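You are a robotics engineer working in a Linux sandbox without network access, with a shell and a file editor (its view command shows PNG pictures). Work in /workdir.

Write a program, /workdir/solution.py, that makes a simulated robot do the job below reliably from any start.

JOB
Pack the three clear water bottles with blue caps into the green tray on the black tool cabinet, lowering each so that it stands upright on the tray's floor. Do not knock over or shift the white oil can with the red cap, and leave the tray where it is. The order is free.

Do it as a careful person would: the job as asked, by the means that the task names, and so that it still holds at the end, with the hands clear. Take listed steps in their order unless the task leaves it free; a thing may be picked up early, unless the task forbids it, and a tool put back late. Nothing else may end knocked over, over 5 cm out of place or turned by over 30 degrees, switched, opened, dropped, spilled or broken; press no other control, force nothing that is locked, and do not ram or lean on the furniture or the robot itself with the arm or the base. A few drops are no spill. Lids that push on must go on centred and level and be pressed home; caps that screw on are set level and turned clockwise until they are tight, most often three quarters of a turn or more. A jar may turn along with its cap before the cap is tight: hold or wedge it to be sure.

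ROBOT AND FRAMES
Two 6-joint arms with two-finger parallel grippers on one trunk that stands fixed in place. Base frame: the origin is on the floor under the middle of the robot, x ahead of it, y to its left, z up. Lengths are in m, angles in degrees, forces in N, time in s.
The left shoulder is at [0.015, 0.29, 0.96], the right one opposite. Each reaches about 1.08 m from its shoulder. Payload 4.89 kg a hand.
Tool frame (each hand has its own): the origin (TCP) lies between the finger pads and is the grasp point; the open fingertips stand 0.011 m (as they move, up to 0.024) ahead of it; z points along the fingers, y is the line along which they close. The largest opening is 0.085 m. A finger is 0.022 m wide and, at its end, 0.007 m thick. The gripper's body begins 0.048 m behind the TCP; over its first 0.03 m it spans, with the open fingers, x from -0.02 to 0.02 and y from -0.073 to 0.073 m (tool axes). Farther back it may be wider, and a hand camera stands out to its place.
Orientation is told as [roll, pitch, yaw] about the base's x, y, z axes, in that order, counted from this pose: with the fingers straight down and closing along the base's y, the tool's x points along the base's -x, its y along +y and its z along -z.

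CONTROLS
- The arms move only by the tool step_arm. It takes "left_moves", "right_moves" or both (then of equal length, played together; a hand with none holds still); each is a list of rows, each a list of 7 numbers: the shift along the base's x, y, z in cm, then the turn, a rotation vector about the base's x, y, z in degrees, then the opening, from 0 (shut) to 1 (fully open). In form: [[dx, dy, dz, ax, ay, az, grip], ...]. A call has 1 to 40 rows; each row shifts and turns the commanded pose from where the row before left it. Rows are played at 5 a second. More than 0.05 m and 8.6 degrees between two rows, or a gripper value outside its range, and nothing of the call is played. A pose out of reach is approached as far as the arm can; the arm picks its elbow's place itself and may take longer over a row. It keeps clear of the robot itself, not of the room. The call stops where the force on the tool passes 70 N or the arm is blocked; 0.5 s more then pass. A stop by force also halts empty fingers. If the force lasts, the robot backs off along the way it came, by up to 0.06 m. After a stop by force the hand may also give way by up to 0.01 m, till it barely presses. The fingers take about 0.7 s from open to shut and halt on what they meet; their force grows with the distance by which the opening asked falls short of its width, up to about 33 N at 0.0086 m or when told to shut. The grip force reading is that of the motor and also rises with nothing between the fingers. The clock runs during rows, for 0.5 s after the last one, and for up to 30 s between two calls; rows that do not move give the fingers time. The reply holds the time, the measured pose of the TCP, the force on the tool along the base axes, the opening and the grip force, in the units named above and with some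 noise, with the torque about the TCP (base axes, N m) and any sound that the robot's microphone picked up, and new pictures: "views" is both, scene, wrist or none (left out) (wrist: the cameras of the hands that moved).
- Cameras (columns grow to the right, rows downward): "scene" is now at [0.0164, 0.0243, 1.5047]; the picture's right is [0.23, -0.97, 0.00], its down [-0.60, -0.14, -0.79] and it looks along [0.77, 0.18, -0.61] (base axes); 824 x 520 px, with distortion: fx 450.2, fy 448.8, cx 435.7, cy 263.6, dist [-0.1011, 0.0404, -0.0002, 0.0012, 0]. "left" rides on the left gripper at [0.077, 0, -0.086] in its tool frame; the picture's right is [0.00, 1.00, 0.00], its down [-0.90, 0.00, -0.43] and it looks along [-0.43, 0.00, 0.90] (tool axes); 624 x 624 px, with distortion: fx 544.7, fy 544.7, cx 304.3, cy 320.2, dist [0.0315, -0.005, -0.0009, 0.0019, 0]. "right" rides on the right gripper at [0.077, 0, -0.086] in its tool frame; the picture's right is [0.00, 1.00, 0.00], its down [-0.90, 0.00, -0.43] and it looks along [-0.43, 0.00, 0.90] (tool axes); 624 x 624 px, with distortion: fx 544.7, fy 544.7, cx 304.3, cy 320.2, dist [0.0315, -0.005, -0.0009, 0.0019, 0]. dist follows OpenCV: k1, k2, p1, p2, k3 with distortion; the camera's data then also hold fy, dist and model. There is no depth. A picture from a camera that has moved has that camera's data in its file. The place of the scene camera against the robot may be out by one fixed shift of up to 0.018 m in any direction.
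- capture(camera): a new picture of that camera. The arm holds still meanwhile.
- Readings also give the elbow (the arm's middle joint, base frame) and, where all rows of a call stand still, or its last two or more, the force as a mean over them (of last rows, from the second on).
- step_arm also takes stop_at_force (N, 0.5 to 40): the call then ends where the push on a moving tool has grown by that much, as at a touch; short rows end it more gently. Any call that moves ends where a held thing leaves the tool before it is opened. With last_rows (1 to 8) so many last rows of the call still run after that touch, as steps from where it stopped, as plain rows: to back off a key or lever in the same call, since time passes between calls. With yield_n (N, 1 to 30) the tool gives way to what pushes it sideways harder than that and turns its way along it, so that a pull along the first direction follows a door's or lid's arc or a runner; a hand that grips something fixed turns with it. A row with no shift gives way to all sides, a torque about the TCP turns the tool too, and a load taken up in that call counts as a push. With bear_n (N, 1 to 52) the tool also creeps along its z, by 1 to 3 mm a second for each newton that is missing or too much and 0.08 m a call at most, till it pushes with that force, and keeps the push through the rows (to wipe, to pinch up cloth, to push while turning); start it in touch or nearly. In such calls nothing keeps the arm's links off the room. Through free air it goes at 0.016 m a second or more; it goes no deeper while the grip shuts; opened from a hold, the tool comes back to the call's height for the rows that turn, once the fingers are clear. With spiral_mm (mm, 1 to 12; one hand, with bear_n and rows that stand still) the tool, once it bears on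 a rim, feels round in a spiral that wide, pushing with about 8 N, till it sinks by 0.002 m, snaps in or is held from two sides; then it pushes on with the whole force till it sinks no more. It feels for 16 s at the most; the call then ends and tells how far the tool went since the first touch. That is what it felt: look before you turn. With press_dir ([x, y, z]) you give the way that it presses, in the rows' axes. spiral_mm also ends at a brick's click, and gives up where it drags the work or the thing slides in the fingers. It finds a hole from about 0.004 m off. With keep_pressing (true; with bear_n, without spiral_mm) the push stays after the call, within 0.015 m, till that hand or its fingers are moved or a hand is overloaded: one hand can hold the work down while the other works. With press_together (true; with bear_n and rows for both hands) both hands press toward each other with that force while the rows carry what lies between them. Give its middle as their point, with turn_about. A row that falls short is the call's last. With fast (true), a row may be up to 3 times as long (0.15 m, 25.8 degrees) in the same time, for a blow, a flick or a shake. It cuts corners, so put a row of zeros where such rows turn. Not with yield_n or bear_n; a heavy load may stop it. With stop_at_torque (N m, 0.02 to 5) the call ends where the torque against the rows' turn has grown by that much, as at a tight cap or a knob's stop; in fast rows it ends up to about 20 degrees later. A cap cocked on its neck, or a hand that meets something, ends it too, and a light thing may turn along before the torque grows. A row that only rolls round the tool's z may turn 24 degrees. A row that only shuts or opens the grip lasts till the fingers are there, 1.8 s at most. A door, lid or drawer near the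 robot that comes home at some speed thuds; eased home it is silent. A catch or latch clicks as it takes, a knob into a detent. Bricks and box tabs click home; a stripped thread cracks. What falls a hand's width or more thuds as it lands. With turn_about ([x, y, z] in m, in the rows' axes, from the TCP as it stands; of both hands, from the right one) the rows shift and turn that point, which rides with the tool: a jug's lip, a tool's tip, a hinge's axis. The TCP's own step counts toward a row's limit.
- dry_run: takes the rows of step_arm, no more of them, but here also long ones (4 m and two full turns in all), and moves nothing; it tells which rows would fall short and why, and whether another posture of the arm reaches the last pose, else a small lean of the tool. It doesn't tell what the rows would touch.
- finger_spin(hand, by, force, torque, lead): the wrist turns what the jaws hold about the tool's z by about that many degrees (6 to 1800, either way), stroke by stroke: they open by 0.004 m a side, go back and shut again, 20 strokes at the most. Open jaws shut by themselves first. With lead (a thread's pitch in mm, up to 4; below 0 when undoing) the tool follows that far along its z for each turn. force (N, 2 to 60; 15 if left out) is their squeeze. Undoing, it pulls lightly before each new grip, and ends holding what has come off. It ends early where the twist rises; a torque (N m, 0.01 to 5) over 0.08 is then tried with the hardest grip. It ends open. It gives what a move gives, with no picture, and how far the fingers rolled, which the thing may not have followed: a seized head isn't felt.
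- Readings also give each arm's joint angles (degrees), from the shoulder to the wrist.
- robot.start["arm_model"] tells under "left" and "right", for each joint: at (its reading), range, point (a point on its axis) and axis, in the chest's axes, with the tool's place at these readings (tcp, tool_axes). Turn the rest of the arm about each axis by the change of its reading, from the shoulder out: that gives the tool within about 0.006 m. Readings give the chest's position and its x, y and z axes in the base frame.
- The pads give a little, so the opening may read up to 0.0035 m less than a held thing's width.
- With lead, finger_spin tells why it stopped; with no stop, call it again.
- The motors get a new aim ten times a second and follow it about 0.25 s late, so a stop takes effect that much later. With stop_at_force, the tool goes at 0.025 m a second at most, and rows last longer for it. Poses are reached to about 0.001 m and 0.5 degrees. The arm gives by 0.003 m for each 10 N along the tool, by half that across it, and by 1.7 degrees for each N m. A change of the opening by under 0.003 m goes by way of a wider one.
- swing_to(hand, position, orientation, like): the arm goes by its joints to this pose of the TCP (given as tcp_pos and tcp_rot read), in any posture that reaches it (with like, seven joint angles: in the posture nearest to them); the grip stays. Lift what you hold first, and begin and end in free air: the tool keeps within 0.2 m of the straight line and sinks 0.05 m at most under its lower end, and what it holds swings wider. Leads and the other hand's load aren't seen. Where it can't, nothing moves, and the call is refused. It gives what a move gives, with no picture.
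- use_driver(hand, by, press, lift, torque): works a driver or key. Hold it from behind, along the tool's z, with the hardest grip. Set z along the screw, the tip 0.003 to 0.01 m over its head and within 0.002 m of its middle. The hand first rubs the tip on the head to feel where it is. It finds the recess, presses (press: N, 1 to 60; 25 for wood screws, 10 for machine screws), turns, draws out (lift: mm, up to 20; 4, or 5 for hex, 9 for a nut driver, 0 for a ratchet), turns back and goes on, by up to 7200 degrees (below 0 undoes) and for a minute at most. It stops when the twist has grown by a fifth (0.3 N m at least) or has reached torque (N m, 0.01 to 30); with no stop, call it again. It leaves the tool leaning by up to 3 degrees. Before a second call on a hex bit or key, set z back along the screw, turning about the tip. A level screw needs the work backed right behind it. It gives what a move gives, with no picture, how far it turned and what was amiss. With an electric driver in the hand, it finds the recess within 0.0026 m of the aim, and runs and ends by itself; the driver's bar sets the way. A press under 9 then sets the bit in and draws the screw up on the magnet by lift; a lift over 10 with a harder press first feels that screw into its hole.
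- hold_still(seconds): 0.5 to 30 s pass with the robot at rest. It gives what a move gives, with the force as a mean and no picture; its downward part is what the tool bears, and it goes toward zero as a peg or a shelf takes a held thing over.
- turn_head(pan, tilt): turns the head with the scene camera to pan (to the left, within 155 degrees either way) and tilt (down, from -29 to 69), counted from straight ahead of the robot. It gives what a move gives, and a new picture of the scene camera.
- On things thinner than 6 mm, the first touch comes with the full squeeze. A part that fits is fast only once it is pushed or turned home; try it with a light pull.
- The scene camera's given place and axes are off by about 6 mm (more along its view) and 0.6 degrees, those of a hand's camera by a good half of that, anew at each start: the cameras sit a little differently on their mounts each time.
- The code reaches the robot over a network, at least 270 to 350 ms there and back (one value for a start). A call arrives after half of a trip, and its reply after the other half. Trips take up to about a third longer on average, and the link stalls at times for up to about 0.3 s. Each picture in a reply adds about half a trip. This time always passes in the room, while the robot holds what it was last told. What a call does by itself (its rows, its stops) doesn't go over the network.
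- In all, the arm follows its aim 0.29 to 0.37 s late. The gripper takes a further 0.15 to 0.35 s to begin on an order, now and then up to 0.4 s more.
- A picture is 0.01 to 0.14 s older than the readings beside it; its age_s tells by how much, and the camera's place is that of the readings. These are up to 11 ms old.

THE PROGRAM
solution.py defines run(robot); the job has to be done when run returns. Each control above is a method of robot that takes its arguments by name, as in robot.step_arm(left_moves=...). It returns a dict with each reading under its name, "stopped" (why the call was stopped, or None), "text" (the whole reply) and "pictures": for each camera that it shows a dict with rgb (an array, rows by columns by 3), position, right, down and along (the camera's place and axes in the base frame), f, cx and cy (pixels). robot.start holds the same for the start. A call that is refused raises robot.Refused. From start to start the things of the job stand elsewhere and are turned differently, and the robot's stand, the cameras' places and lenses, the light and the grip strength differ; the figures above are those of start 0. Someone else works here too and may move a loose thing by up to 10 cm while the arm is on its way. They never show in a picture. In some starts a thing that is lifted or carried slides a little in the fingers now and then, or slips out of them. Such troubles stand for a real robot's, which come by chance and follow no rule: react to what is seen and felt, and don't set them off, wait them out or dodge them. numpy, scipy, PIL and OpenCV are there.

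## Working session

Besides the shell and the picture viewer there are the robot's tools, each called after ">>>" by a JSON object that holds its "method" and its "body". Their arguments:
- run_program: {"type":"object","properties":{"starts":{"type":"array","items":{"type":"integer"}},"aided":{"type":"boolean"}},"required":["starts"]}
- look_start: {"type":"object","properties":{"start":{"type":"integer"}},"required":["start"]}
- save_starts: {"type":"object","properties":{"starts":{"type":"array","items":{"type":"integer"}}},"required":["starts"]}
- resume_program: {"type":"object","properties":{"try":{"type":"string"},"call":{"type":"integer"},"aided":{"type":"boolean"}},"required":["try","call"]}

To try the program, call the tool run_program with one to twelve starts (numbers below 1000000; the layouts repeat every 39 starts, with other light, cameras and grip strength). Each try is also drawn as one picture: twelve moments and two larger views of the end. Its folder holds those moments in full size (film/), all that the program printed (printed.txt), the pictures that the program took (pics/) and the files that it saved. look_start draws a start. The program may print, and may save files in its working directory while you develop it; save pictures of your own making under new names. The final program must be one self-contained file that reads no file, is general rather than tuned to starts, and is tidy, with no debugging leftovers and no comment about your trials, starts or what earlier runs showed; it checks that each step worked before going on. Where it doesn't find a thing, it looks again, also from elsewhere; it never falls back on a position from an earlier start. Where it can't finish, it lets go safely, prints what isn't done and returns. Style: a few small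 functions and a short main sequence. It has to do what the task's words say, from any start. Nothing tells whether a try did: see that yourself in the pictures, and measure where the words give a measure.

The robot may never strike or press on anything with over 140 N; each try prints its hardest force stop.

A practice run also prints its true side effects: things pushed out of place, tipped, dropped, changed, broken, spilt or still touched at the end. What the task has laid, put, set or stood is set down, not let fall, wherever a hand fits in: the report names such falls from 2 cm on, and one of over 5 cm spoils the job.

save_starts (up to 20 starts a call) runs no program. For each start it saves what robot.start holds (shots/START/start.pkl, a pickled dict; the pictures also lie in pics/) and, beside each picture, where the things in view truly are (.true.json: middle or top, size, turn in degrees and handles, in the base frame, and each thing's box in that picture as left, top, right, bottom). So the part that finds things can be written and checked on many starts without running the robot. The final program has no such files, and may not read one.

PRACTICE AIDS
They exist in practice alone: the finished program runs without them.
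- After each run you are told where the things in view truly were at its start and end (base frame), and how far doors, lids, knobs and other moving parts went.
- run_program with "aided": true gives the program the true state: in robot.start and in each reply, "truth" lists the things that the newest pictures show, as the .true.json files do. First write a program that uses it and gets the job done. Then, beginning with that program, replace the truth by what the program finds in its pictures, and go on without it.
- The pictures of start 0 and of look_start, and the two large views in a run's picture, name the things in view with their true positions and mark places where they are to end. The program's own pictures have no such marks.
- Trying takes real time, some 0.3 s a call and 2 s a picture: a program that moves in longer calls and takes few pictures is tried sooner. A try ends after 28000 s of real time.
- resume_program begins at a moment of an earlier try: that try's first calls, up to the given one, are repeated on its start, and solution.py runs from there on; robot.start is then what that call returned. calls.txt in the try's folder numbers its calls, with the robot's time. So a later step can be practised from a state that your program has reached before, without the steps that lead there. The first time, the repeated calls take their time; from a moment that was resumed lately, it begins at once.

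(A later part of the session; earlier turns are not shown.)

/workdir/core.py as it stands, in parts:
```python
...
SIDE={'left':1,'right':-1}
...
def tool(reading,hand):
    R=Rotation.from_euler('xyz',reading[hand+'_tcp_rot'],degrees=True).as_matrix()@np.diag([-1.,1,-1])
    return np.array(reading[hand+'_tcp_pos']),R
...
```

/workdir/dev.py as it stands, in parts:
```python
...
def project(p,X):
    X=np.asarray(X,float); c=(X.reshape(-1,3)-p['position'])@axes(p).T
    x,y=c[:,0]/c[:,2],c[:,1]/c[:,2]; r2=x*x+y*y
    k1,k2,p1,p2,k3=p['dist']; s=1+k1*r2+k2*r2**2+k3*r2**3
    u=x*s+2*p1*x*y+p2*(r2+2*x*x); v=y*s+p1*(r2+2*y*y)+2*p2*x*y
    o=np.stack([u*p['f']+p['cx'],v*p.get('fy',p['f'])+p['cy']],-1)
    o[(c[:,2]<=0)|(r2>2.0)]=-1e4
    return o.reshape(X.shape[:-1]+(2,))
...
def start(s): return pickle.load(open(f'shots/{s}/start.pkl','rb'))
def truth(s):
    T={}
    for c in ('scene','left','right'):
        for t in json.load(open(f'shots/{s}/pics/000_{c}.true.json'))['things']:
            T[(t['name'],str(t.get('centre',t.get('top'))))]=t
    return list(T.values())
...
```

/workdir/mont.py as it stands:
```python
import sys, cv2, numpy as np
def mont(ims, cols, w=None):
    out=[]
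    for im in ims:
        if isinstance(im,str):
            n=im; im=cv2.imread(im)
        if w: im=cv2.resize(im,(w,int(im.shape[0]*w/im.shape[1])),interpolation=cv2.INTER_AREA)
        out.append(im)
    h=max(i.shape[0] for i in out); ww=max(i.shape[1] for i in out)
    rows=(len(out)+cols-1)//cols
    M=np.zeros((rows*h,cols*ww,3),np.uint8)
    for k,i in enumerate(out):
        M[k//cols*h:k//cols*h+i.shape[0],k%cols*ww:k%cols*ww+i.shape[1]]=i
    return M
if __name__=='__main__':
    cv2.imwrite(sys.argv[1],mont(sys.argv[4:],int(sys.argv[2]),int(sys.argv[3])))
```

View /workdir/v/a.png

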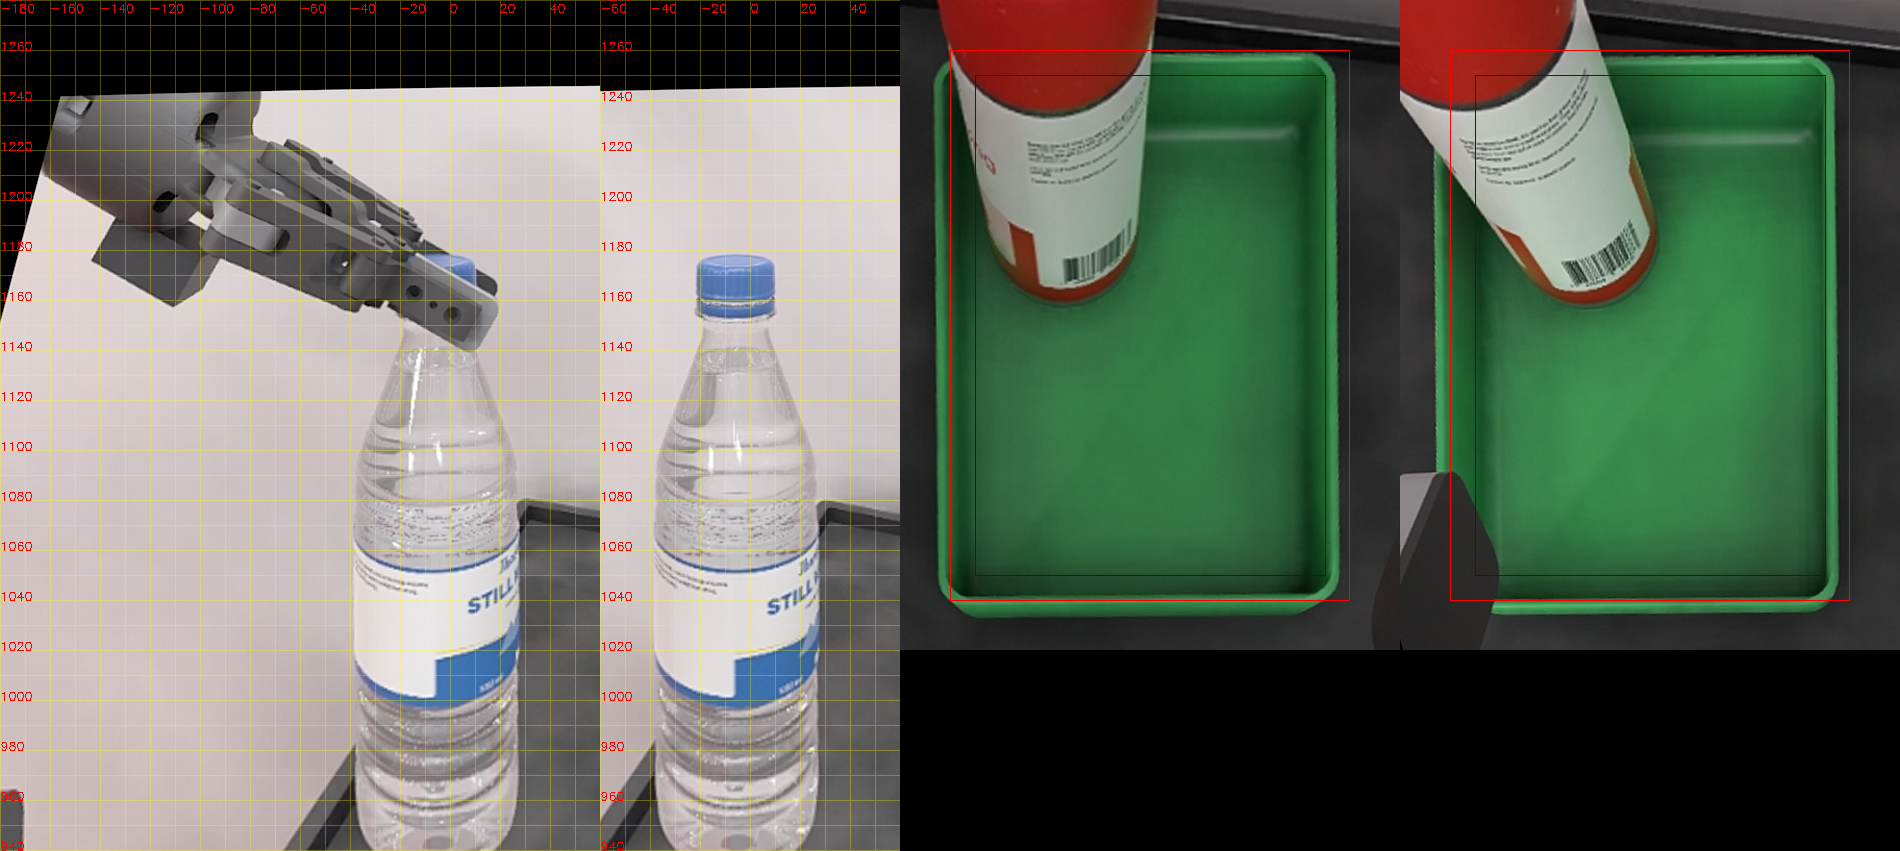

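```bash
cd /workdir; python3 - <<'E'
from dev import *; from core import *
ims=[]
for s in range(1,7):
  for h in SIDE:
    d=start(s); p=d['pictures'][h]; pos,R=tool(d,h); w=d[h+'_width']/2
    im=(255*(p['rgb'][...,::-1]/255.)**.7).astype(np.uint8).copy()
    for sg in (-1,1):
        for y in (w,w+.007):
            P=np.array([[.011,sg*y,-.026],[.011,sg*y,.011],[-.011,sg*y,.011],[-.011,sg*y,-.026]])
            cv2.polylines(im,[np.round(project(p,P@R.T+pos)).astype(np.int32)],True,(0,255,0),1)
    ims.append(im[370:])
    print(s,h,np.round((p['position']-pos)@R,4),np.round(p['along']@R,3),p['f'],p['cx'],p['cy'],p['rgb'].shape,w*2)
cv2.imwrite('v/a.png',mont(ims,3))
E
```

```text
1 left [ 0.0773  0.0019 -0.0862] [-0.429  0.     0.903] 544.7 304.3 320.2 (624, 624, 3) 0.0852
1 right [ 0.0776 -0.     -0.0859] [-0.429 -0.001  0.903] 544.7 304.3 320.2 (624, 624, 3) 0.0847
2 left [ 0.0771 -0.0012 -0.0862] [-0.431 -0.002  0.902] 544.7 304.3 320.2 (624, 624, 3) 0.0851
2 right [ 0.0766 -0.0001 -0.0861] [-0.431 -0.001  0.902] 544.7 304.3 320.2 (624, 624, 3) 0.0851
3 left [ 0.0783  0.0009 -0.086 ] [-0.43   0.002  0.903] 544.7 304.3 320.2 (624, 624, 3) 0.0852
3 right [ 0.0771 -0.0004 -0.0861] [-0.429  0.003  0.903] 544.7 304.3 320.2 (624, 624, 3) 0.0854
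4 left [ 0.0779 -0.0004 -0.086 ] [-0.429 -0.001  0.903] 544.7 304.3 320.2 (624, 624, 3) 0.0852
4 right [ 0.0768 -0.0005 -0.086 ] [-0.429 -0.001  0.903] 544.7 304.3 320.2 (624, 624, 3) 0.0852
5 left [ 0.0759 -0.0013 -0.0861] [-0.429  0.001  0.903] 544.7 304.3 320.2 (624, 624, 3) 0.0852
5 right [ 0.076  -0.0001 -0.0862] [-0.428  0.002  0.904] 544.7 304.3 320.2 (624, 624, 3) 0.0853
6 left [ 0.0782 -0.0019 -0.0861] [-0.431  0.     0.902] 544.7 304.3 320.2 (624, 624, 3) 0.0852
6 right [ 0.0766 -0.0002 -0.0858] [-0.431 -0.     0.902] 544.7 304.3 320.2 (624, 624, 3) 0.0852
```

View /workdir/v/a.png

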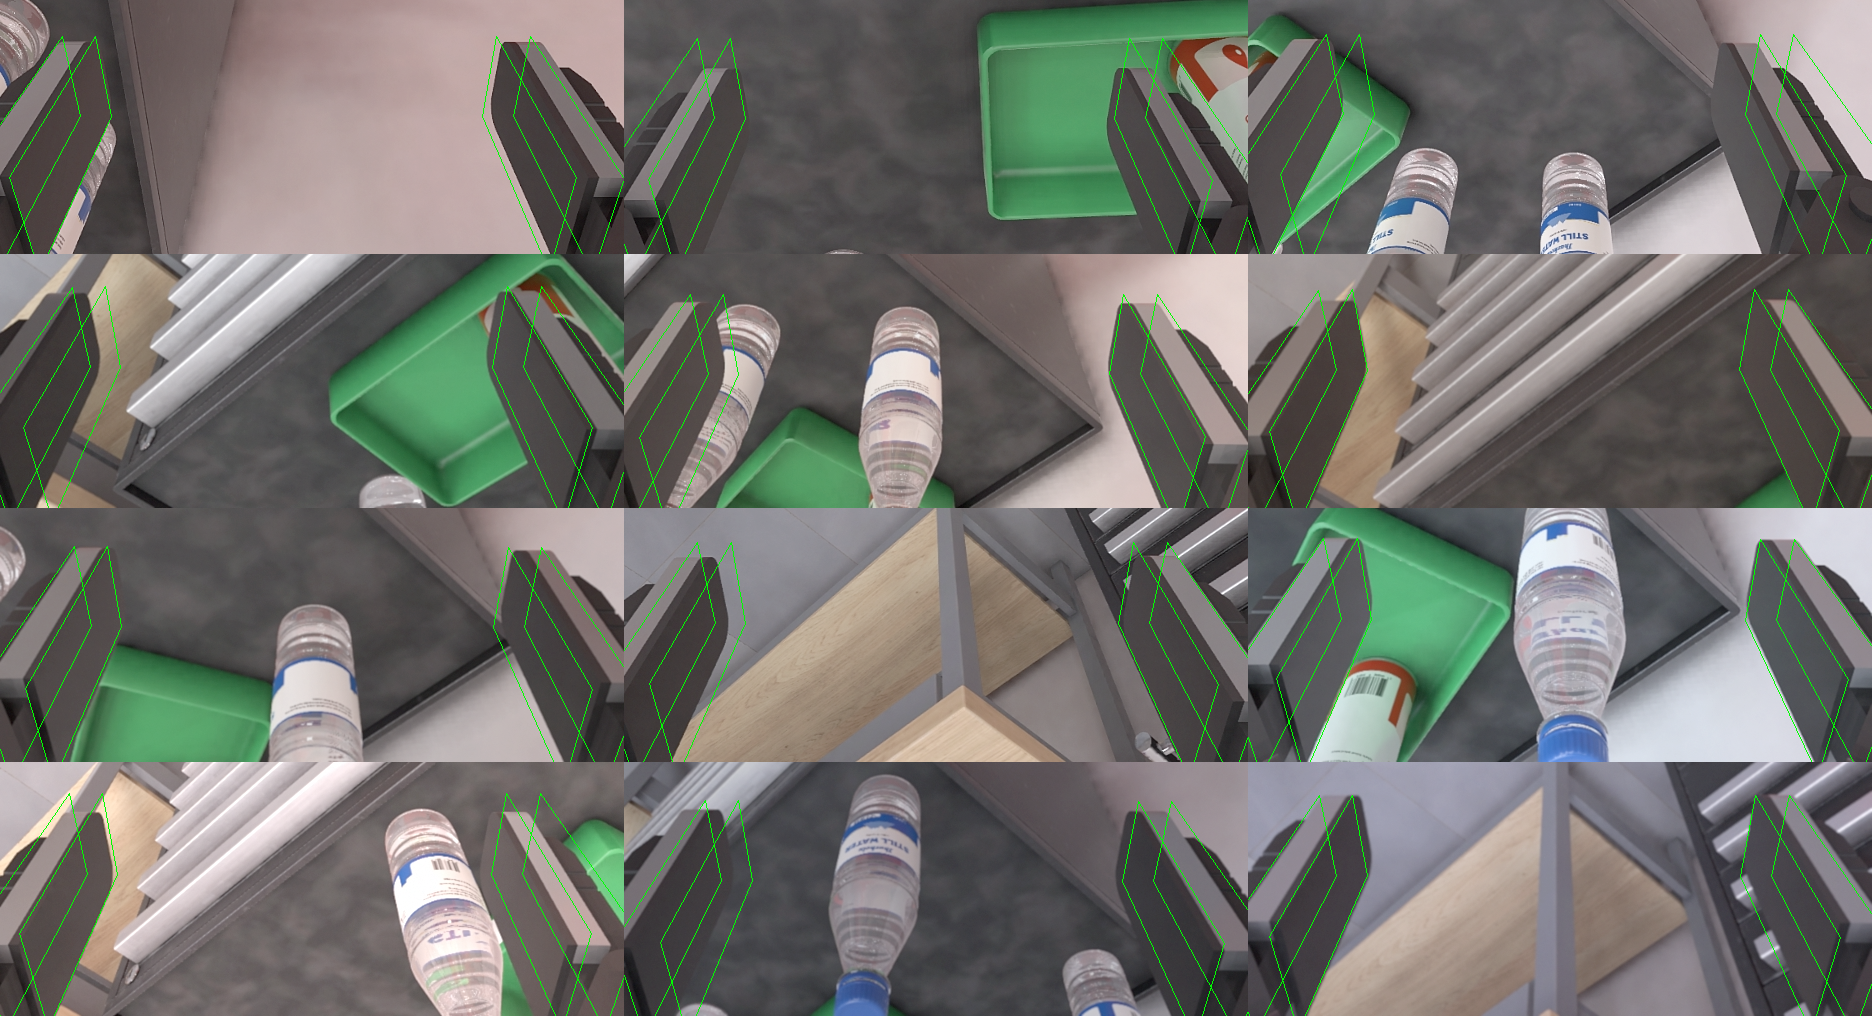

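```bash
mkdir -p /workdir/src; cd /workdir; cat > src/a_head.py <<'E'
"""Pack the three water bottles into the green tray, beside the oil can.

Each round the robot surveys the cabinet, plans which hand takes which bottle to which place, and
carries that bottle by its cap. A pose of a hand is (x, y, z, pitch, heading): the fingers point
along the heading and down by the pitch, close along a level line, and the camera is on top.
"""
from collections import namedtuple
from functools import lru_cache
from itertools import combinations, product

import cv2
import numpy as np
from scipy.ndimage import map_coordinates, maximum_filter
from scipy.optimize import minimize
from scipy.spatial.transform import Rotation

SIDE = {"left": 1, "right": -1}
TOP = 0.96                              # height of the cabinet's top
CABINET_HALF = np.array([0.34, 0.24])
TRAY_HALF = np.array([0.11, 0.08])
TRAY_WALL, TRAY_HEIGHT = 0.004, 0.045   # its floor is as thick as its wall
BOTTLE_RADIUS, BOTTLE_HEIGHT, CAP_RADIUS = 0.032, 0.216, 0.016
CAN_RADIUS, CAN_HEIGHT = 0.033, 0.18
E
cat > src/b_vision.py <<'E'


# ---------------------------------------------------------------- fitting outlines to pictures

Shape = namedtuple("Shape", "points normals low high colour")


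def turned(xy, degrees):
    c, s = np.cos(np.radians(degrees)), np.sin(np.radians(degrees))
    return np.stack([c * xy[..., 0] - s * xy[..., 1], s * xy[..., 0] + c * xy[..., 1]], -1)


def cylinder(radius, low, high, colour):
    normals = turned(np.array([1.0, 0.0]), np.arange(0, 360, 10))
    return Shape(radius * normals, normals, low, high, colour)


def box(half, low, high, colour):
    normals = np.repeat([[1.0, 0], [0, 1], [-1, 0], [0, -1]], 30, axis=0)
    along = np.tile(np.linspace(-0.85, 0.85, 30), 4)[:, None] * turned(normals, 90)
    return Shape((normals + along) * half, normals, low, high, colour)


CAP = cylinder(CAP_RADIUS, TOP + BOTTLE_HEIGHT - 0.023, TOP + BOTTLE_HEIGHT, "blue")
CAN_CAP = cylinder(CAN_RADIUS, TOP + CAN_HEIGHT - 0.046, TOP + CAN_HEIGHT, "red")
TRAY = box(TRAY_HALF, TOP, TOP + TRAY_HEIGHT, "green")
CABINET = box(CABINET_HALF, TOP + 0.01, TOP + 0.01, "black")


class View:
    """A picture with its camera, whose place is corrected by a shift along the camera's axes."""

    def __init__(self, picture, shift=(0, 0, 0)):
        self.lens = picture
        self.axes = np.array([picture["right"], picture["down"], picture["along"]], float)
        self.position = np.asarray(picture["position"], float) + np.asarray(shift) @ self.axes
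        rgb = cv2.GaussianBlur(np.asarray(picture["rgb"], np.float32), (0, 0), 0.8)
        grey = rgb.mean(axis=2)
        self.maps = {"grey": np.log(grey + 10), "black": np.clip(3.5 - 5 * grey / np.percentile(grey, 85), 0, 1)}
        for channel, (name, least) in enumerate([("red", 0.35), ("green", 0.12), ("blue", 0.15)]):
            lead = rgb[..., channel] - np.delete(rgb, channel, axis=2).max(axis=2)
            self.maps[name] = np.clip((lead / (rgb[..., channel] + 12) - least) / 0.18, 0, 1)

    def pixels(self, points):
        local = (points - self.position) @ self.axes.T
        x, y = (np.clip(local[..., k] / np.maximum(local[..., 2], 1e-3), -1.5, 1.5) for k in (0, 1))
        k1, k2, p1, p2, k3 = self.lens.get("dist", np.zeros(5))
        r2 = x * x + y * y
        scale = 1 + r2 * (k1 + r2 * (k2 + r2 * k3))
        u = x * scale + 2 * p1 * x * y + p2 * (r2 + 2 * x * x)
        v = y * scale + 2 * p2 * x * y + p1 * (r2 + 2 * y * y)
        return u * self.lens["f"] + self.lens["cx"], v * self.lens.get("fy", self.lens["f"]) + self.lens["cy"]

    def sample(self, colour, points):
        """How much of that colour the picture has at these points; NaN outside the picture."""
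        u, v = self.pixels(points)
        return map_coordinates(self.maps[colour], [v, u], order=1, cval=np.nan)

    def match(self, shape, places, band):
        """Share of the shape's outline that shows, for each place (x, y, rise, turn)."""
        normals = turned(shape.normals, places[:, None, 3])
        xy = turned(shape.points, places[:, None, 3]) + places[:, None, :2]
        sight = self.position[:2] - xy
        facing = (normals * sight).sum(-1) / np.linalg.norm(sight, axis=-1)
        z = shape.low + (shape.high - shape.low) * np.clip(0.5 - 2.5 * facing, 0, 1) + places[:, None, 2]
        inside, outside = (self.sample(shape.colour, np.dstack([xy + d * normals, z])) for d in (-band, band))
        return np.nan_to_num(inside - outside).mean(axis=1)


def climb(score, start, span, rounds=6, steps=5):
    """Coarse-to-fine grid search; score(candidates, coarseness) is to be made large."""
    best = np.array(start, float)
    for level in range(rounds):
        grid = [np.linspace(-s, s, steps if s else 1) * 0.5 ** level for s in span]
        candidates = best + np.array(list(product(*grid)))
        values = score(candidates, 0.5 ** level)
        best = candidates[values.argmax()]
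    return best, values.max()


def fit(views, shape, start, span, band=0.002):
    """The place (x, y, rise, turn) near start at which the shape suits the views best, and how well."""
    def score(places, coarseness):
        return sum(view.match(shape, places, max(band, 0.5 * span[0] * coarseness)) for view in views)
    return climb(score, start, span)


def finger_shift(picture, reading, hand):
    """How far a hand's camera is from its given place, going by where it sees the open fingers."""
    position, axes = tool_pose(reading, hand)
    inner, outer = reading[hand + "_width"] / 2, reading[hand + "_width"] / 2 + 0.0075
    edges = [((0.011, inner, -0.024), (0.011, inner, 0.008)), ((0.011, outer, -0.024), (0.011, outer, 0.008)),
             ((-0.011, inner, -0.014), (-0.011, inner, 0.006)), ((0.007, inner, 0.011), (-0.007, inner, 0.011)),
             ((0.011, inner + 0.001, 0.0095), (0.011, outer - 0.001, 0.0095)),
             ((0.011, inner + 0.001, -0.0265), (0.011, outer - 0.001, -0.0265))]
    lines = np.array([np.linspace(a, b, 12) * (1, side, 1) for a, b in edges for side in (1, -1)])
    view, points = View(picture), lines @ axes.T + position
    across = np.cross(points[:, -1:] - points[:, :1], points - view.position)
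    across /= np.linalg.norm(across, axis=-1, keepdims=True)

    def score(shifts, coarseness):
        seen, band = points - (shifts @ view.axes)[:, None, None], max(0.0003, 0.0008 * coarseness)
        step = view.sample("grey", seen + band * across) - view.sample("grey", seen - band * across)
        return np.sqrt(np.abs(np.nan_to_num(step).mean(axis=2))).mean(axis=1)

    coarse, _ = climb(score, np.zeros(3), [0.012] * 3, rounds=1, steps=21)
    return climb(score, coarse, [0.0012] * 3, rounds=4)
E
cat > t_f.py <<'E'
from dev import *
exec(open('src/a_head.py').read()+open('src/b_vision.py').read())
from core import tool as tool_pose
import time
S=[];ims=[]
for s in range(39):
  for h in SIDE:
    d=start(s); p=d['pictures'][h]; t=time.time()
    sh,v=finger_shift(p,d,h); S.append([*sh*1000,v])
    pos,R=tool_pose(d,h); w=d[h+'_width']/2
    q=dict(p); q['position']=p['position']+sh@axes(p)
    im=(255*(p['rgb'][...,::-1]/255.)**.7).astype(np.uint8).copy()
    for sg in (-1,1):
        for y in (w,w+.0075):
            P=np.array([[.011,sg*y,-.0265],[.011,sg*y,.011],[-.011,sg*y,.011],[-.011,sg*y,-.0265]])
            cv2.polylines(im,[np.round(project(q,P@R.T+pos)).astype(np.int32)],True,(0,255,0),1)
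    im=np.hstack([im[380:,:160],im[380:,-160:]]); cv2.putText(im,'%d%s %.2f'%(s,h[0],v),(110,230),0,.6,(0,0,255),2)
    ims.append((v,im))
S=np.array(S); print(time.time()-t,S.mean(0),S.std(0),np.sort(S[:,3]).round(2))
ims.sort(key=lambda a:a[0])
cv2.imwrite('v/a.png',mont([i for _,i in ims[:15]+ims[-3:]],6))
E
python3 t_f.py
```

```text
0.6919875144958496 [ 0.60961538 -0.04230769  0.39711538  0.39669291] [2.60944178 2.64213063 3.74623097 0.04262377] [0.3  0.32 0.32 0.32 0.33 0.33 0.33 0.33 0.34 0.34 0.34 0.34 0.35 0.35
 0.35 0.35 0.35 0.36 0.36 0.37 0.37 0.37 0.37 0.37 0.38 0.38 0.38 0.38
 0.38 0.38 0.38 0.39 0.39 0.39 0.39 0.39 0.39 0.4  0.4  0.4  0.4  0.41
 0.41 0.41 0.41 0.41 0.41 0.41 0.41 0.42 0.42 0.42 0.42 0.42 0.42 0.42
 0.42 0.43 0.43 0.43 0.43 0.43 0.44 0.44 0.44 0.44 0.44 0.44 0.44 0.45
 0.45 0.45 0.46 0.46 0.46 0.46 0.48 0.49]
```

View /workdir/v/a.png

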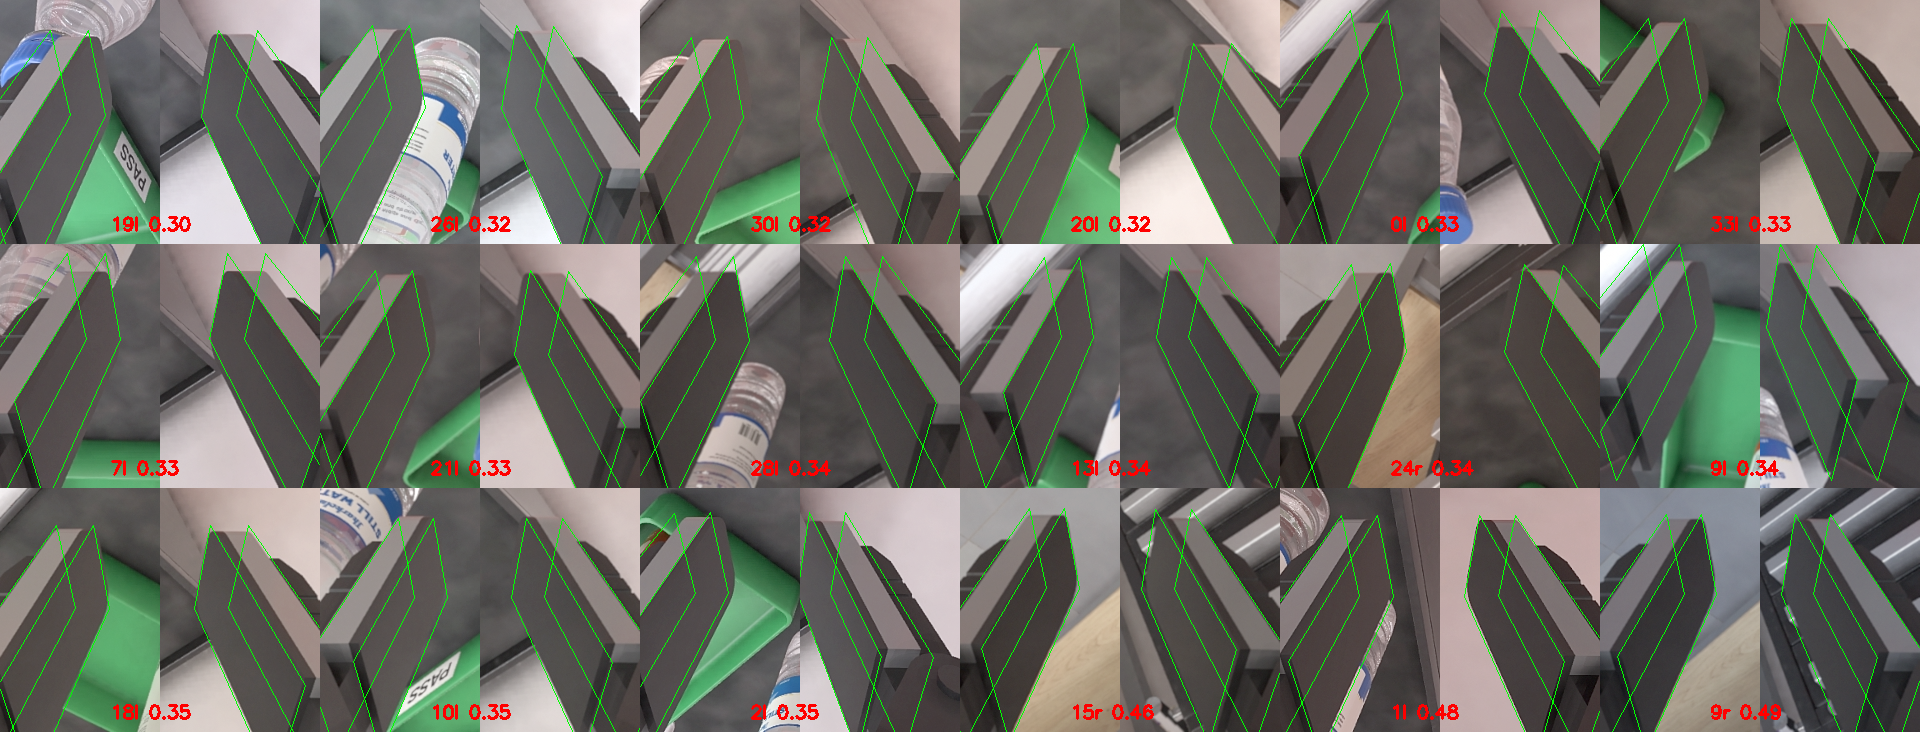

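```bash
cd /workdir; cat > t_f2.py <<'E'
from dev import *
exec(open('src/a_head.py').read()+open('src/b_vision.py').read())
from core import tool as tool_pose
D=[]
for s in range(39):
  for h in SIDE:
    d=start(s); p=d['pictures'][h]; v=View(p)
    L=np.log(cv2.GaussianBlur(p['rgb'].astype(np.float32),(0,0),.8)+10)
    v.maps={k:L[...,k].copy() for k in range(3)}; del p['rgb']
    D.append((s,h,v,*tool_pose(d,h)))
def lines(g):
    w,t,x,zt,zc,zr=g; o=w+t
    e=[((x,w,-.024),(x,w,.007)),((x,o,-.024),(x,o,.007)),((-x,w,-.014),(-x,w,.006)),((.006,w,zt),(-.006,w,zt)),
       ((x,w+.001,zc),(x,o-.001,zc)),((x,w+.001,zr),(x,o-.001,zr))]
    return np.array([np.linspace(a,b,10)*(1,sd,1) for a,b in e for sd in (1,-1)])
def mk(d,g):
    s,h,view,pos,R=d; pts=lines(g)@R.T+pos
    ac=np.cross(pts[:,-1:]-pts[:,:1],pts-view.position); ac/=np.linalg.norm(ac,axis=-1,keepdims=True)
    def score(sh,c):
        seen,band=pts-(sh@view.axes)[:,None,None],max(.0003,.0006*c)
        st=np.nan_to_num(np.array([view.sample(k,seen+band*ac)-view.sample(k,seen-band*ac) for k in range(3)]))
        return np.sqrt(np.abs(st).max(0)).mean((1,2))
    return score
g=np.array([.0426,.0068,.011,.011,.0095,-.0265])
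from scipy.optimize import minimize
for it in range(3):
    S=[]
    for d in D:
        sc=mk(d,g); c,_=climb(sc,np.zeros(3),[.011]*3,1,23) if it!=1 else (S0[len(S)][:3],0)
        b,v=climb(sc,c,[.001]*3,4); S.append([*b,v])
    S0=S=np.array(S); print(S.mean(0)*1000,S.std(0)*1000,flush=True)
    if it<2:
      for k in [1,2,3,4,5,1,2]:
        vals=np.linspace(-.0015,.0015,13)
        def f(dv):
            gg=g.copy(); gg[k]+=dv
            return np.mean([climb(mk(d,gg),s[:3],[.0004]*3,2,3)[1] for d,s in zip(D,S)])
        r=[f(dv) for dv in vals]; g[k]+=vals[np.argmax(r)]
      print(g,max(r))
ims=[]
for (s,h,v,pos,R),sh in zip(D,S):
    p=start(s)['pictures'][h]; q=dict(p); q['position']=p['position']+sh[:3]@axes(p)
    im=(255*(p['rgb'][...,::-1]/255.)**.7).astype(np.uint8).copy()
    for l in lines(g):
        cv2.polylines(im,[np.round(project(q,l@R.T+pos)).astype(np.int32)],False,(0,255,0),1)
    im=np.hstack([im[380:,:160],im[380:,-160:]]); cv2.putText(im,'%d%s %.2f'%(s,h[0],sh[3]),(110,230),0,.6,(0,0,255),2)
    ims.append((sh[3],im))
ims.sort(key=lambda a:a[0]); print(np.sort(S[:,3]).round(2))
cv2.imwrite('v/a.png',mont([i for _,i in ims[:11]+ims[-1:]],6))
E
time python3 t_f2.py
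```

```text
[ 5.83333333e-01 -5.76923077e-02 -1.05769231e-01  4.64442450e+02] [ 2.56877879  2.29549729  3.43982013 54.31042411]
[ 0.0426   0.0068   0.01075  0.01175  0.0085  -0.0255 ] 0.49977577
[5.88141026e-01 1.98717949e-01 3.92628205e-02 5.08876028e+02] [ 2.59577049  2.2831809   3.48720057 70.55907685]
[ 0.0426   0.0068   0.01075  0.0115   0.0085  -0.0255 ] 0.50573397
[5.52884615e-01 2.88461538e-01 5.17628205e-01 5.18811745e+02] [ 2.59004653  2.27129415  3.30245965 62.76677064]
[0.37 0.37 0.38 0.4  0.4  0.41 0.42 0.43 0.43 0.44 0.44 0.45 0.45 0.45
 0.45 0.45 0.47 0.48 0.48 0.49 0.49 0.49 0.5  0.5  0.5  0.5  0.5  0.5
 0.51 0.51 0.51 0.51 0.51 0.51 0.52 0.52 0.52 0.52 0.52 0.53 0.53 0.53
 0.53 0.53 0.53 0.53 0.54 0.54 0.54 0.54 0.54 0.55 0.55 0.55 0.55 0.55
 0.56 0.56 0.57 0.57 0.57 0.57 0.57 0.57 0.58 0.58 0.58 0.58 0.58 0.59
 0.59 0.59 0.6  0.61 0.62 0.63 0.64 0.65]
real	7m43.523s
user	6m48.118s
sys	0m54.104s
```

View /workdir/v/a.png

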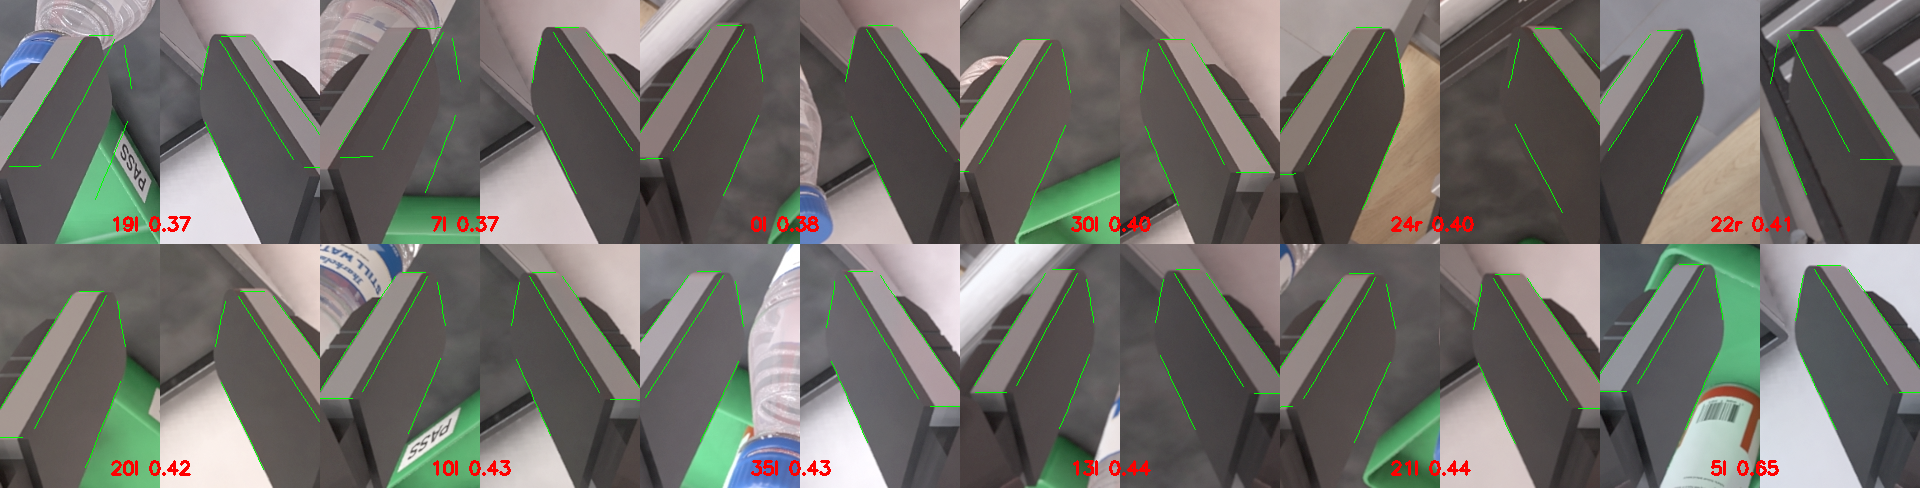

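```bash
cd /workdir; cat > src/c_find.py <<'E'


def grid_places(centre, half, step, turns=(0,)):
    """Places (x, y, rise, turn) on a grid over a rectangle at (x, y, turn)."""
    axes = [np.arange(-h, h + 1e-9, step) for h in half]
    xy = turned(np.array(list(product(*axes))), centre[2]) + centre[:2]
    return np.vstack([np.c_[xy, np.zeros(len(xy)), np.full(len(xy), turn)] for turn in turns])


def search(views, shape, places, band):
    chunks = np.array_split(places, 1 + len(places) // 2000)
    return np.concatenate([sum(view.match(shape, chunk, band) for view in views) for chunk in chunks])


def find_tray(view):
    """The tray's (x, y, turn) in a picture of the whole scene, or None."""
    places = grid_places(np.array([0.7, 0, 0]), (0.6, 0.9), 0.01)
    green = np.nan_to_num(view.sample("green", places[:, :3] + (0, 0, TOP + TRAY_HEIGHT / 2)))
    near = green > 0.5
    if near.sum() < 40:
        return None
    middle = np.median(places[near, :2], axis=0)
    places = grid_places(np.r_[middle, 0], (0.06, 0.06), 0.01, range(0, 180, 6))
    start = places[search([view], TRAY, places, 0.012).argmax()]
    place, share = fit([view], TRAY, start, (0.012, 0.012, 0, 6), 0.003)
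    return place[[0, 1, 3]], share


def find_cabinet(view, tray):
    """The (x, y, turn) of the black top that the tray stands on; its y axis points at the wall."""
    places = grid_places(np.r_[tray[:2], 0], (0.3, 0.3), 0.03, range(0, 180, 6))
    start = places[search([view], CABINET, places, 0.035).argmax()]
    place, share = fit([view], CABINET, start, (0.04, 0.04, 0, 6), 0.008)
    if turned(place[:2], -place[3])[1] < 0:
        place[3] -= 180
    return place[[0, 1, 3]], share


def find_can(views, tray):
    places = grid_places(tray, TRAY_HALF + 0.02, 0.008)
    start = places[search(views, CAN_CAP, places, 0.008).argmax()]
    place, share = fit(views, CAN_CAP, start, (0.008, 0.008, 0, 0), 0.003)
    return place[:2], share


def find_caps(views, cabinet):
    places = grid_places(cabinet, CABINET_HALF, 0.005)
    scores, caps = search(views, CAP, places, 0.005), []
    for _ in range(6):
        place, share = fit(views, CAP, places[scores.argmax()], (0.005, 0.005, 0, 0), 0.003)
        caps.append((place[:2], share))
        scores[np.linalg.norm(places[:, :2] - place[:2], axis=1) < 0.05] = -1
    return caps
E
cat > t_s.py <<'E'
from dev import *
exec(''.join(open('src/'+f).read() for f in('a_head.py','b_vision.py','c_find.py')))
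import time
ims=[]
for s in range(39):
    t0=time.time(); d=start(s); p=d['pictures']['scene']; v=View(p); T=truth(s)
    tray,a=find_tray(v); cab,b=find_cabinet(v,tray); can,c=find_can([v],tray); caps=find_caps([v],cab)
    tt=[t for t in T if 'tray' in t['name']]; tc=[t for t in T if 'oil' in t['name']]
    B=np.array([t['centre'][:2] for t in T if t['name']=='water bottle'])
    e=lambda x:'%3.0f %3.0f'%tuple(1000*x)
    print(s,'cab',cab.round(2),'%.2f'%b,'| tray %.2f'%a,(e(tray[:2]-tt[0].get('centre',tt[0].get('top'))[:2]),'%.0f'%((tray[2]-tt[0]['yaw']+90)%180-90)) if tt else '','| can %.2f'%c,e(can-tc[0]['centre'][:2]) if tc else '','|',' '.join(('%.2f'%sh)+('*' if np.linalg.norm(B-x,axis=1).min()<.05 else '') for x,sh in caps))
    im=p['rgb'][...,::-1].copy()
    for pl,half,z in((cab,CABINET_HALF,.97),(tray,TRAY_HALF,1.005)):
        P=turned(np.array([[-1,-1],[1,-1],[1,1],[-1,1]])*half,pl[2])+pl[:2]
        cv2.polylines(im,[project(p,np.c_[P,[z]*4]).round().astype(np.int32)],True,(0,255,255),1)
    ims.append(im[60:460,160:720])
print(time.time()-t0)
cv2.imwrite('v/a.png',mont(ims[:8],4,480))
E
python3 t_s.py
```

```text
0 cab [ 7.9e-01  2.0e-02 -4.5e+01] 0.34 | tray 0.60 (' 12 -15', '0') | can 0.40  10 -16 | 0.51* 0.36* 0.31 0.25 0.27* 0.14
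1 cab [  0.54  -0.33 168.75] 0.18 | tray 0.56 (' 14   7', '0') | can 0.83  12   8 | 0.54* 0.49* 0.24* 0.21 0.15 0.11
2 cab [ 7.900e-01  4.000e-02 -4.528e+01] 0.34 | tray 0.74 ('  2  10', '1') | can 0.77  -1   8 | 0.39* 0.44* 0.45* 0.39 0.32 0.32
3 cab [  0.8    0.1  -46.31] 0.25 | tray 0.46 (' 21  20', '1') | can 0.47  21  23 | 0.46* 0.42* 0.29* 0.36 0.26 0.16
4 cab [  0.8    0.06 -47.62] 0.35 | tray 0.47 (' -9   2', '-2') | can 0.34 -15  -2 | 0.45* 0.37* 0.28* 0.23* 0.21 0.21*
5 cab [ 8.00e-01  1.00e-02 -4.65e+01] 0.30 | tray 0.48 (' 12   0', '0') | can 0.50  17  -2 | 0.64* 0.34* 0.31* 0.20 0.16 0.09
6 cab [ 9.1000e-01 -9.0000e-02 -1.3444e+02] 0.32 | tray 0.32 (' 29  14', '1') | can 0.32  49  15 | 0.40 0.32 0.23 0.22 0.18* 0.17
7 cab [ 8.200e-01 -2.000e-02 -4.547e+01] 0.30 | tray 0.43 (' -1  -7', '1') | can 0.39   6  -3 | 0.65* 0.49* 0.20 0.22* 0.16 0.17
8 cab [  0.74   0.11 -45.19] 0.31 | tray 0.45 (' 37   3', '1') | can 0.89  41  11 | 0.63* 0.43* 0.34 0.27 0.17 0.15
9 cab [ 8.9000e-01 -9.0000e-02 -1.3425e+02] 0.34 | tray 0.61 (' 12  11', '0') | can 0.45  12  10 | 0.43* 0.28 0.35 0.20 0.26 0.18
10 cab [  0.78   0.1  -46.69] 0.26 | tray 0.56 (' 24  -3', '-0') | can 0.42  25  -4 | 0.52* 0.36* 0.16* 0.15* 0.17 0.17
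11 cab [  0.79   0.09 -45.28] 0.26 | tray 0.46 ('  5 -11', '-0') | can 0.36  -2 -14 | 0.68* 0.37* 0.29* 0.24* 0.21* 0.21
12 cab [  0.77   0.12 -47.25] 0.23 | tray 0.26 (' -1  35', '-39') | can 0.42  26 -14 | 0.51* 0.52* 0.24 0.19* 0.20 0.18
13 cab [ 8.500e-01  1.000e-02 -4.566e+01] 0.36 | tray 0.53 ('  0 -13', '-0') | can 0.40  -4 -16 | 0.44* 0.38* 0.31* 0.21* 0.19* 0.15*
14 cab [  0.78   0.16 -46.97] 0.26 | tray 0.67 ('-12   8', '0') | can 0.49 -10   9 | 0.68* 0.39* 0.35 0.30 0.21* 0.11*
15 cab [  0.74   0.09 -45.38] 0.28 | tray 0.49 ('  8   4', '-0') | can 0.42  11   7 | 0.65* 0.44* 0.21 0.11 0.13* 0.14
16 cab [  0.78   0.11 -46.31] 0.28 | tray 0.32  | can 0.32  -7  12 | 0.50* 0.43* 0.33* 0.38 0.22 0.25*
17 cab [  0.8    0.07 -46.41] 0.31 | tray 0.62 ('-10  -5', '1') | can 0.42 -17  -3 | 0.48* 0.43* 0.29* 0.27* 0.17* 0.17
18 cab [  0.74   0.13 -47.72] 0.25 | tray 0.55 (' -3  -2', '-1') | can 0.44  -1  -4 | 0.36* 0.30* 0.21* 0.23* 0.26* 0.20*
19 cab [  0.74   0.1  -47.25] 0.32 | tray 0.56 ('  9   7', '-1') | can 0.67   6   8 | 0.57* 0.47* 0.40* 0.24 0.21* 0.18*
20 cab [ 7.700e-01  3.000e-02 -4.556e+01] 0.31 | tray 0.59 ('  9 -21', '-0') | can 0.50   8 -22 | 0.55* 0.30* 0.31* 0.29 0.24 0.25
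21 cab [  0.76   0.13 -44.81] 0.28 | tray 0.37 ('  6  13', '2') | can 0.53   1  15 | 0.63* 0.49* 0.36* 0.35 0.31 0.26
22 cab [ 8.8000e-01 -5.0000e-02 -1.4259e+02] 0.27 | tray 0.46 (' 22   5', '-1') | can 0.51  25   2 | 0.30* 0.24 0.23 0.18 0.23 0.16
23 cab [  0.75   0.15 -46.03] 0.27 | tray 0.51 (' 29   7', '1') | can 0.75  33   6 | 0.53* 0.38* 0.25 0.25 0.19 0.19
24 cab [  0.88   0.05 -44.81] 0.27 | tray 0.52 (' -2  -5', '0') | can 0.40   2  -6 | 0.49* 0.36* 0.15* 0.17* 0.11 0.10
25 cab [  0.75   0.12 -45.94] 0.25 | tray 0.43 ('-10   7', '1') | can 0.32  -6   4 | 0.40* 0.44* 0.27* 0.39 0.31 0.31
26 cab [  0.76   0.13 -45.19] 0.27 | tray 0.38 (' 18   6', '-0') | can 0.57  24   9 | 0.43* 0.34* 0.24* 0.25 0.22 0.15
27 cab [ 8.700e-01  3.000e-02 -4.509e+01] 0.27 | tray 0.53 (' 16  13', '-0') | can 0.41  24  12 | 0.47* 0.35 0.36* 0.34* 0.24 0.16*
28 cab [  0.77   0.1  -45.28] 0.29 | tray 0.52  | can 0.14  -5  25 | 0.48* 0.46* 0.34* 0.23 0.20 0.21
29 cab [   0.85    0.   -133.69] 0.35 | tray 0.55  | can 0.79  -3   7 | 0.36* 0.17 0.19* 0.14 0.10 0.05
30 cab [ 8.400e-01 -2.000e-02 -4.594e+01] 0.36 | tray 0.48 (' 24   4', '-1') | can 0.51  29   8 | 0.49* 0.28* 0.24 0.19 0.16 0.39
31 cab [  0.74   0.11 -46.5 ] 0.25 | tray 0.67 ('  3  19', '1') | can 0.47   2  17 | 0.51* 0.35* 0.35* 0.25* 0.19* 0.13
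32 cab [ 8.8000e-01 -2.0000e-02 -1.3453e+02] 0.36 | tray 0.56  | can 0.70   9  12 | 0.28* 0.27* 0.14 0.13 0.14 0.08
33 cab [  0.78   0.12 -45.09] 0.28 | tray 0.50 (' 18  13', '0') | can 0.15 -32   6 | 0.38* 0.32* 0.20* 0.22 0.24 0.14*
34 cab [  0.77   0.11 -46.69] 0.27 | tray 0.61 ('  9  -0', '0') | can 0.89   7  -0 | 0.65* 0.36* 0.31* 0.26 0.15 0.14
35 cab [  0.73   0.09 -45.38] 0.26 | tray 0.66 ('  9   4', '0') | can 0.48  11   7 | 0.51* 0.37* 0.20* 0.23 0.21 0.20*
36 cab [ 8.5000e-01 -7.0000e-02 -1.3462e+02] 0.37 | tray 0.31 ('  5 -14', '-7') | can 0.45  -6  -9 | 0.53* 0.37* 0.20 0.20 0.19 0.24
37 cab [ 8.50e-01  3.00e-02 -4.65e+01] 0.36 | tray 0.26 (' 10 -17', '-17') | can 0.44  13  13 | 0.45* 0.44* 0.41* 0.18* 0.16* 0.12
38 cab [  0.83   0.17 -57.28] 0.23 | tray 0.35 (' 21 -16', '-1') | can 0.44  18 -12 | 0.49* 0.49* 0.33* 0.26 0.19 0.17
1.9912128448486328
```

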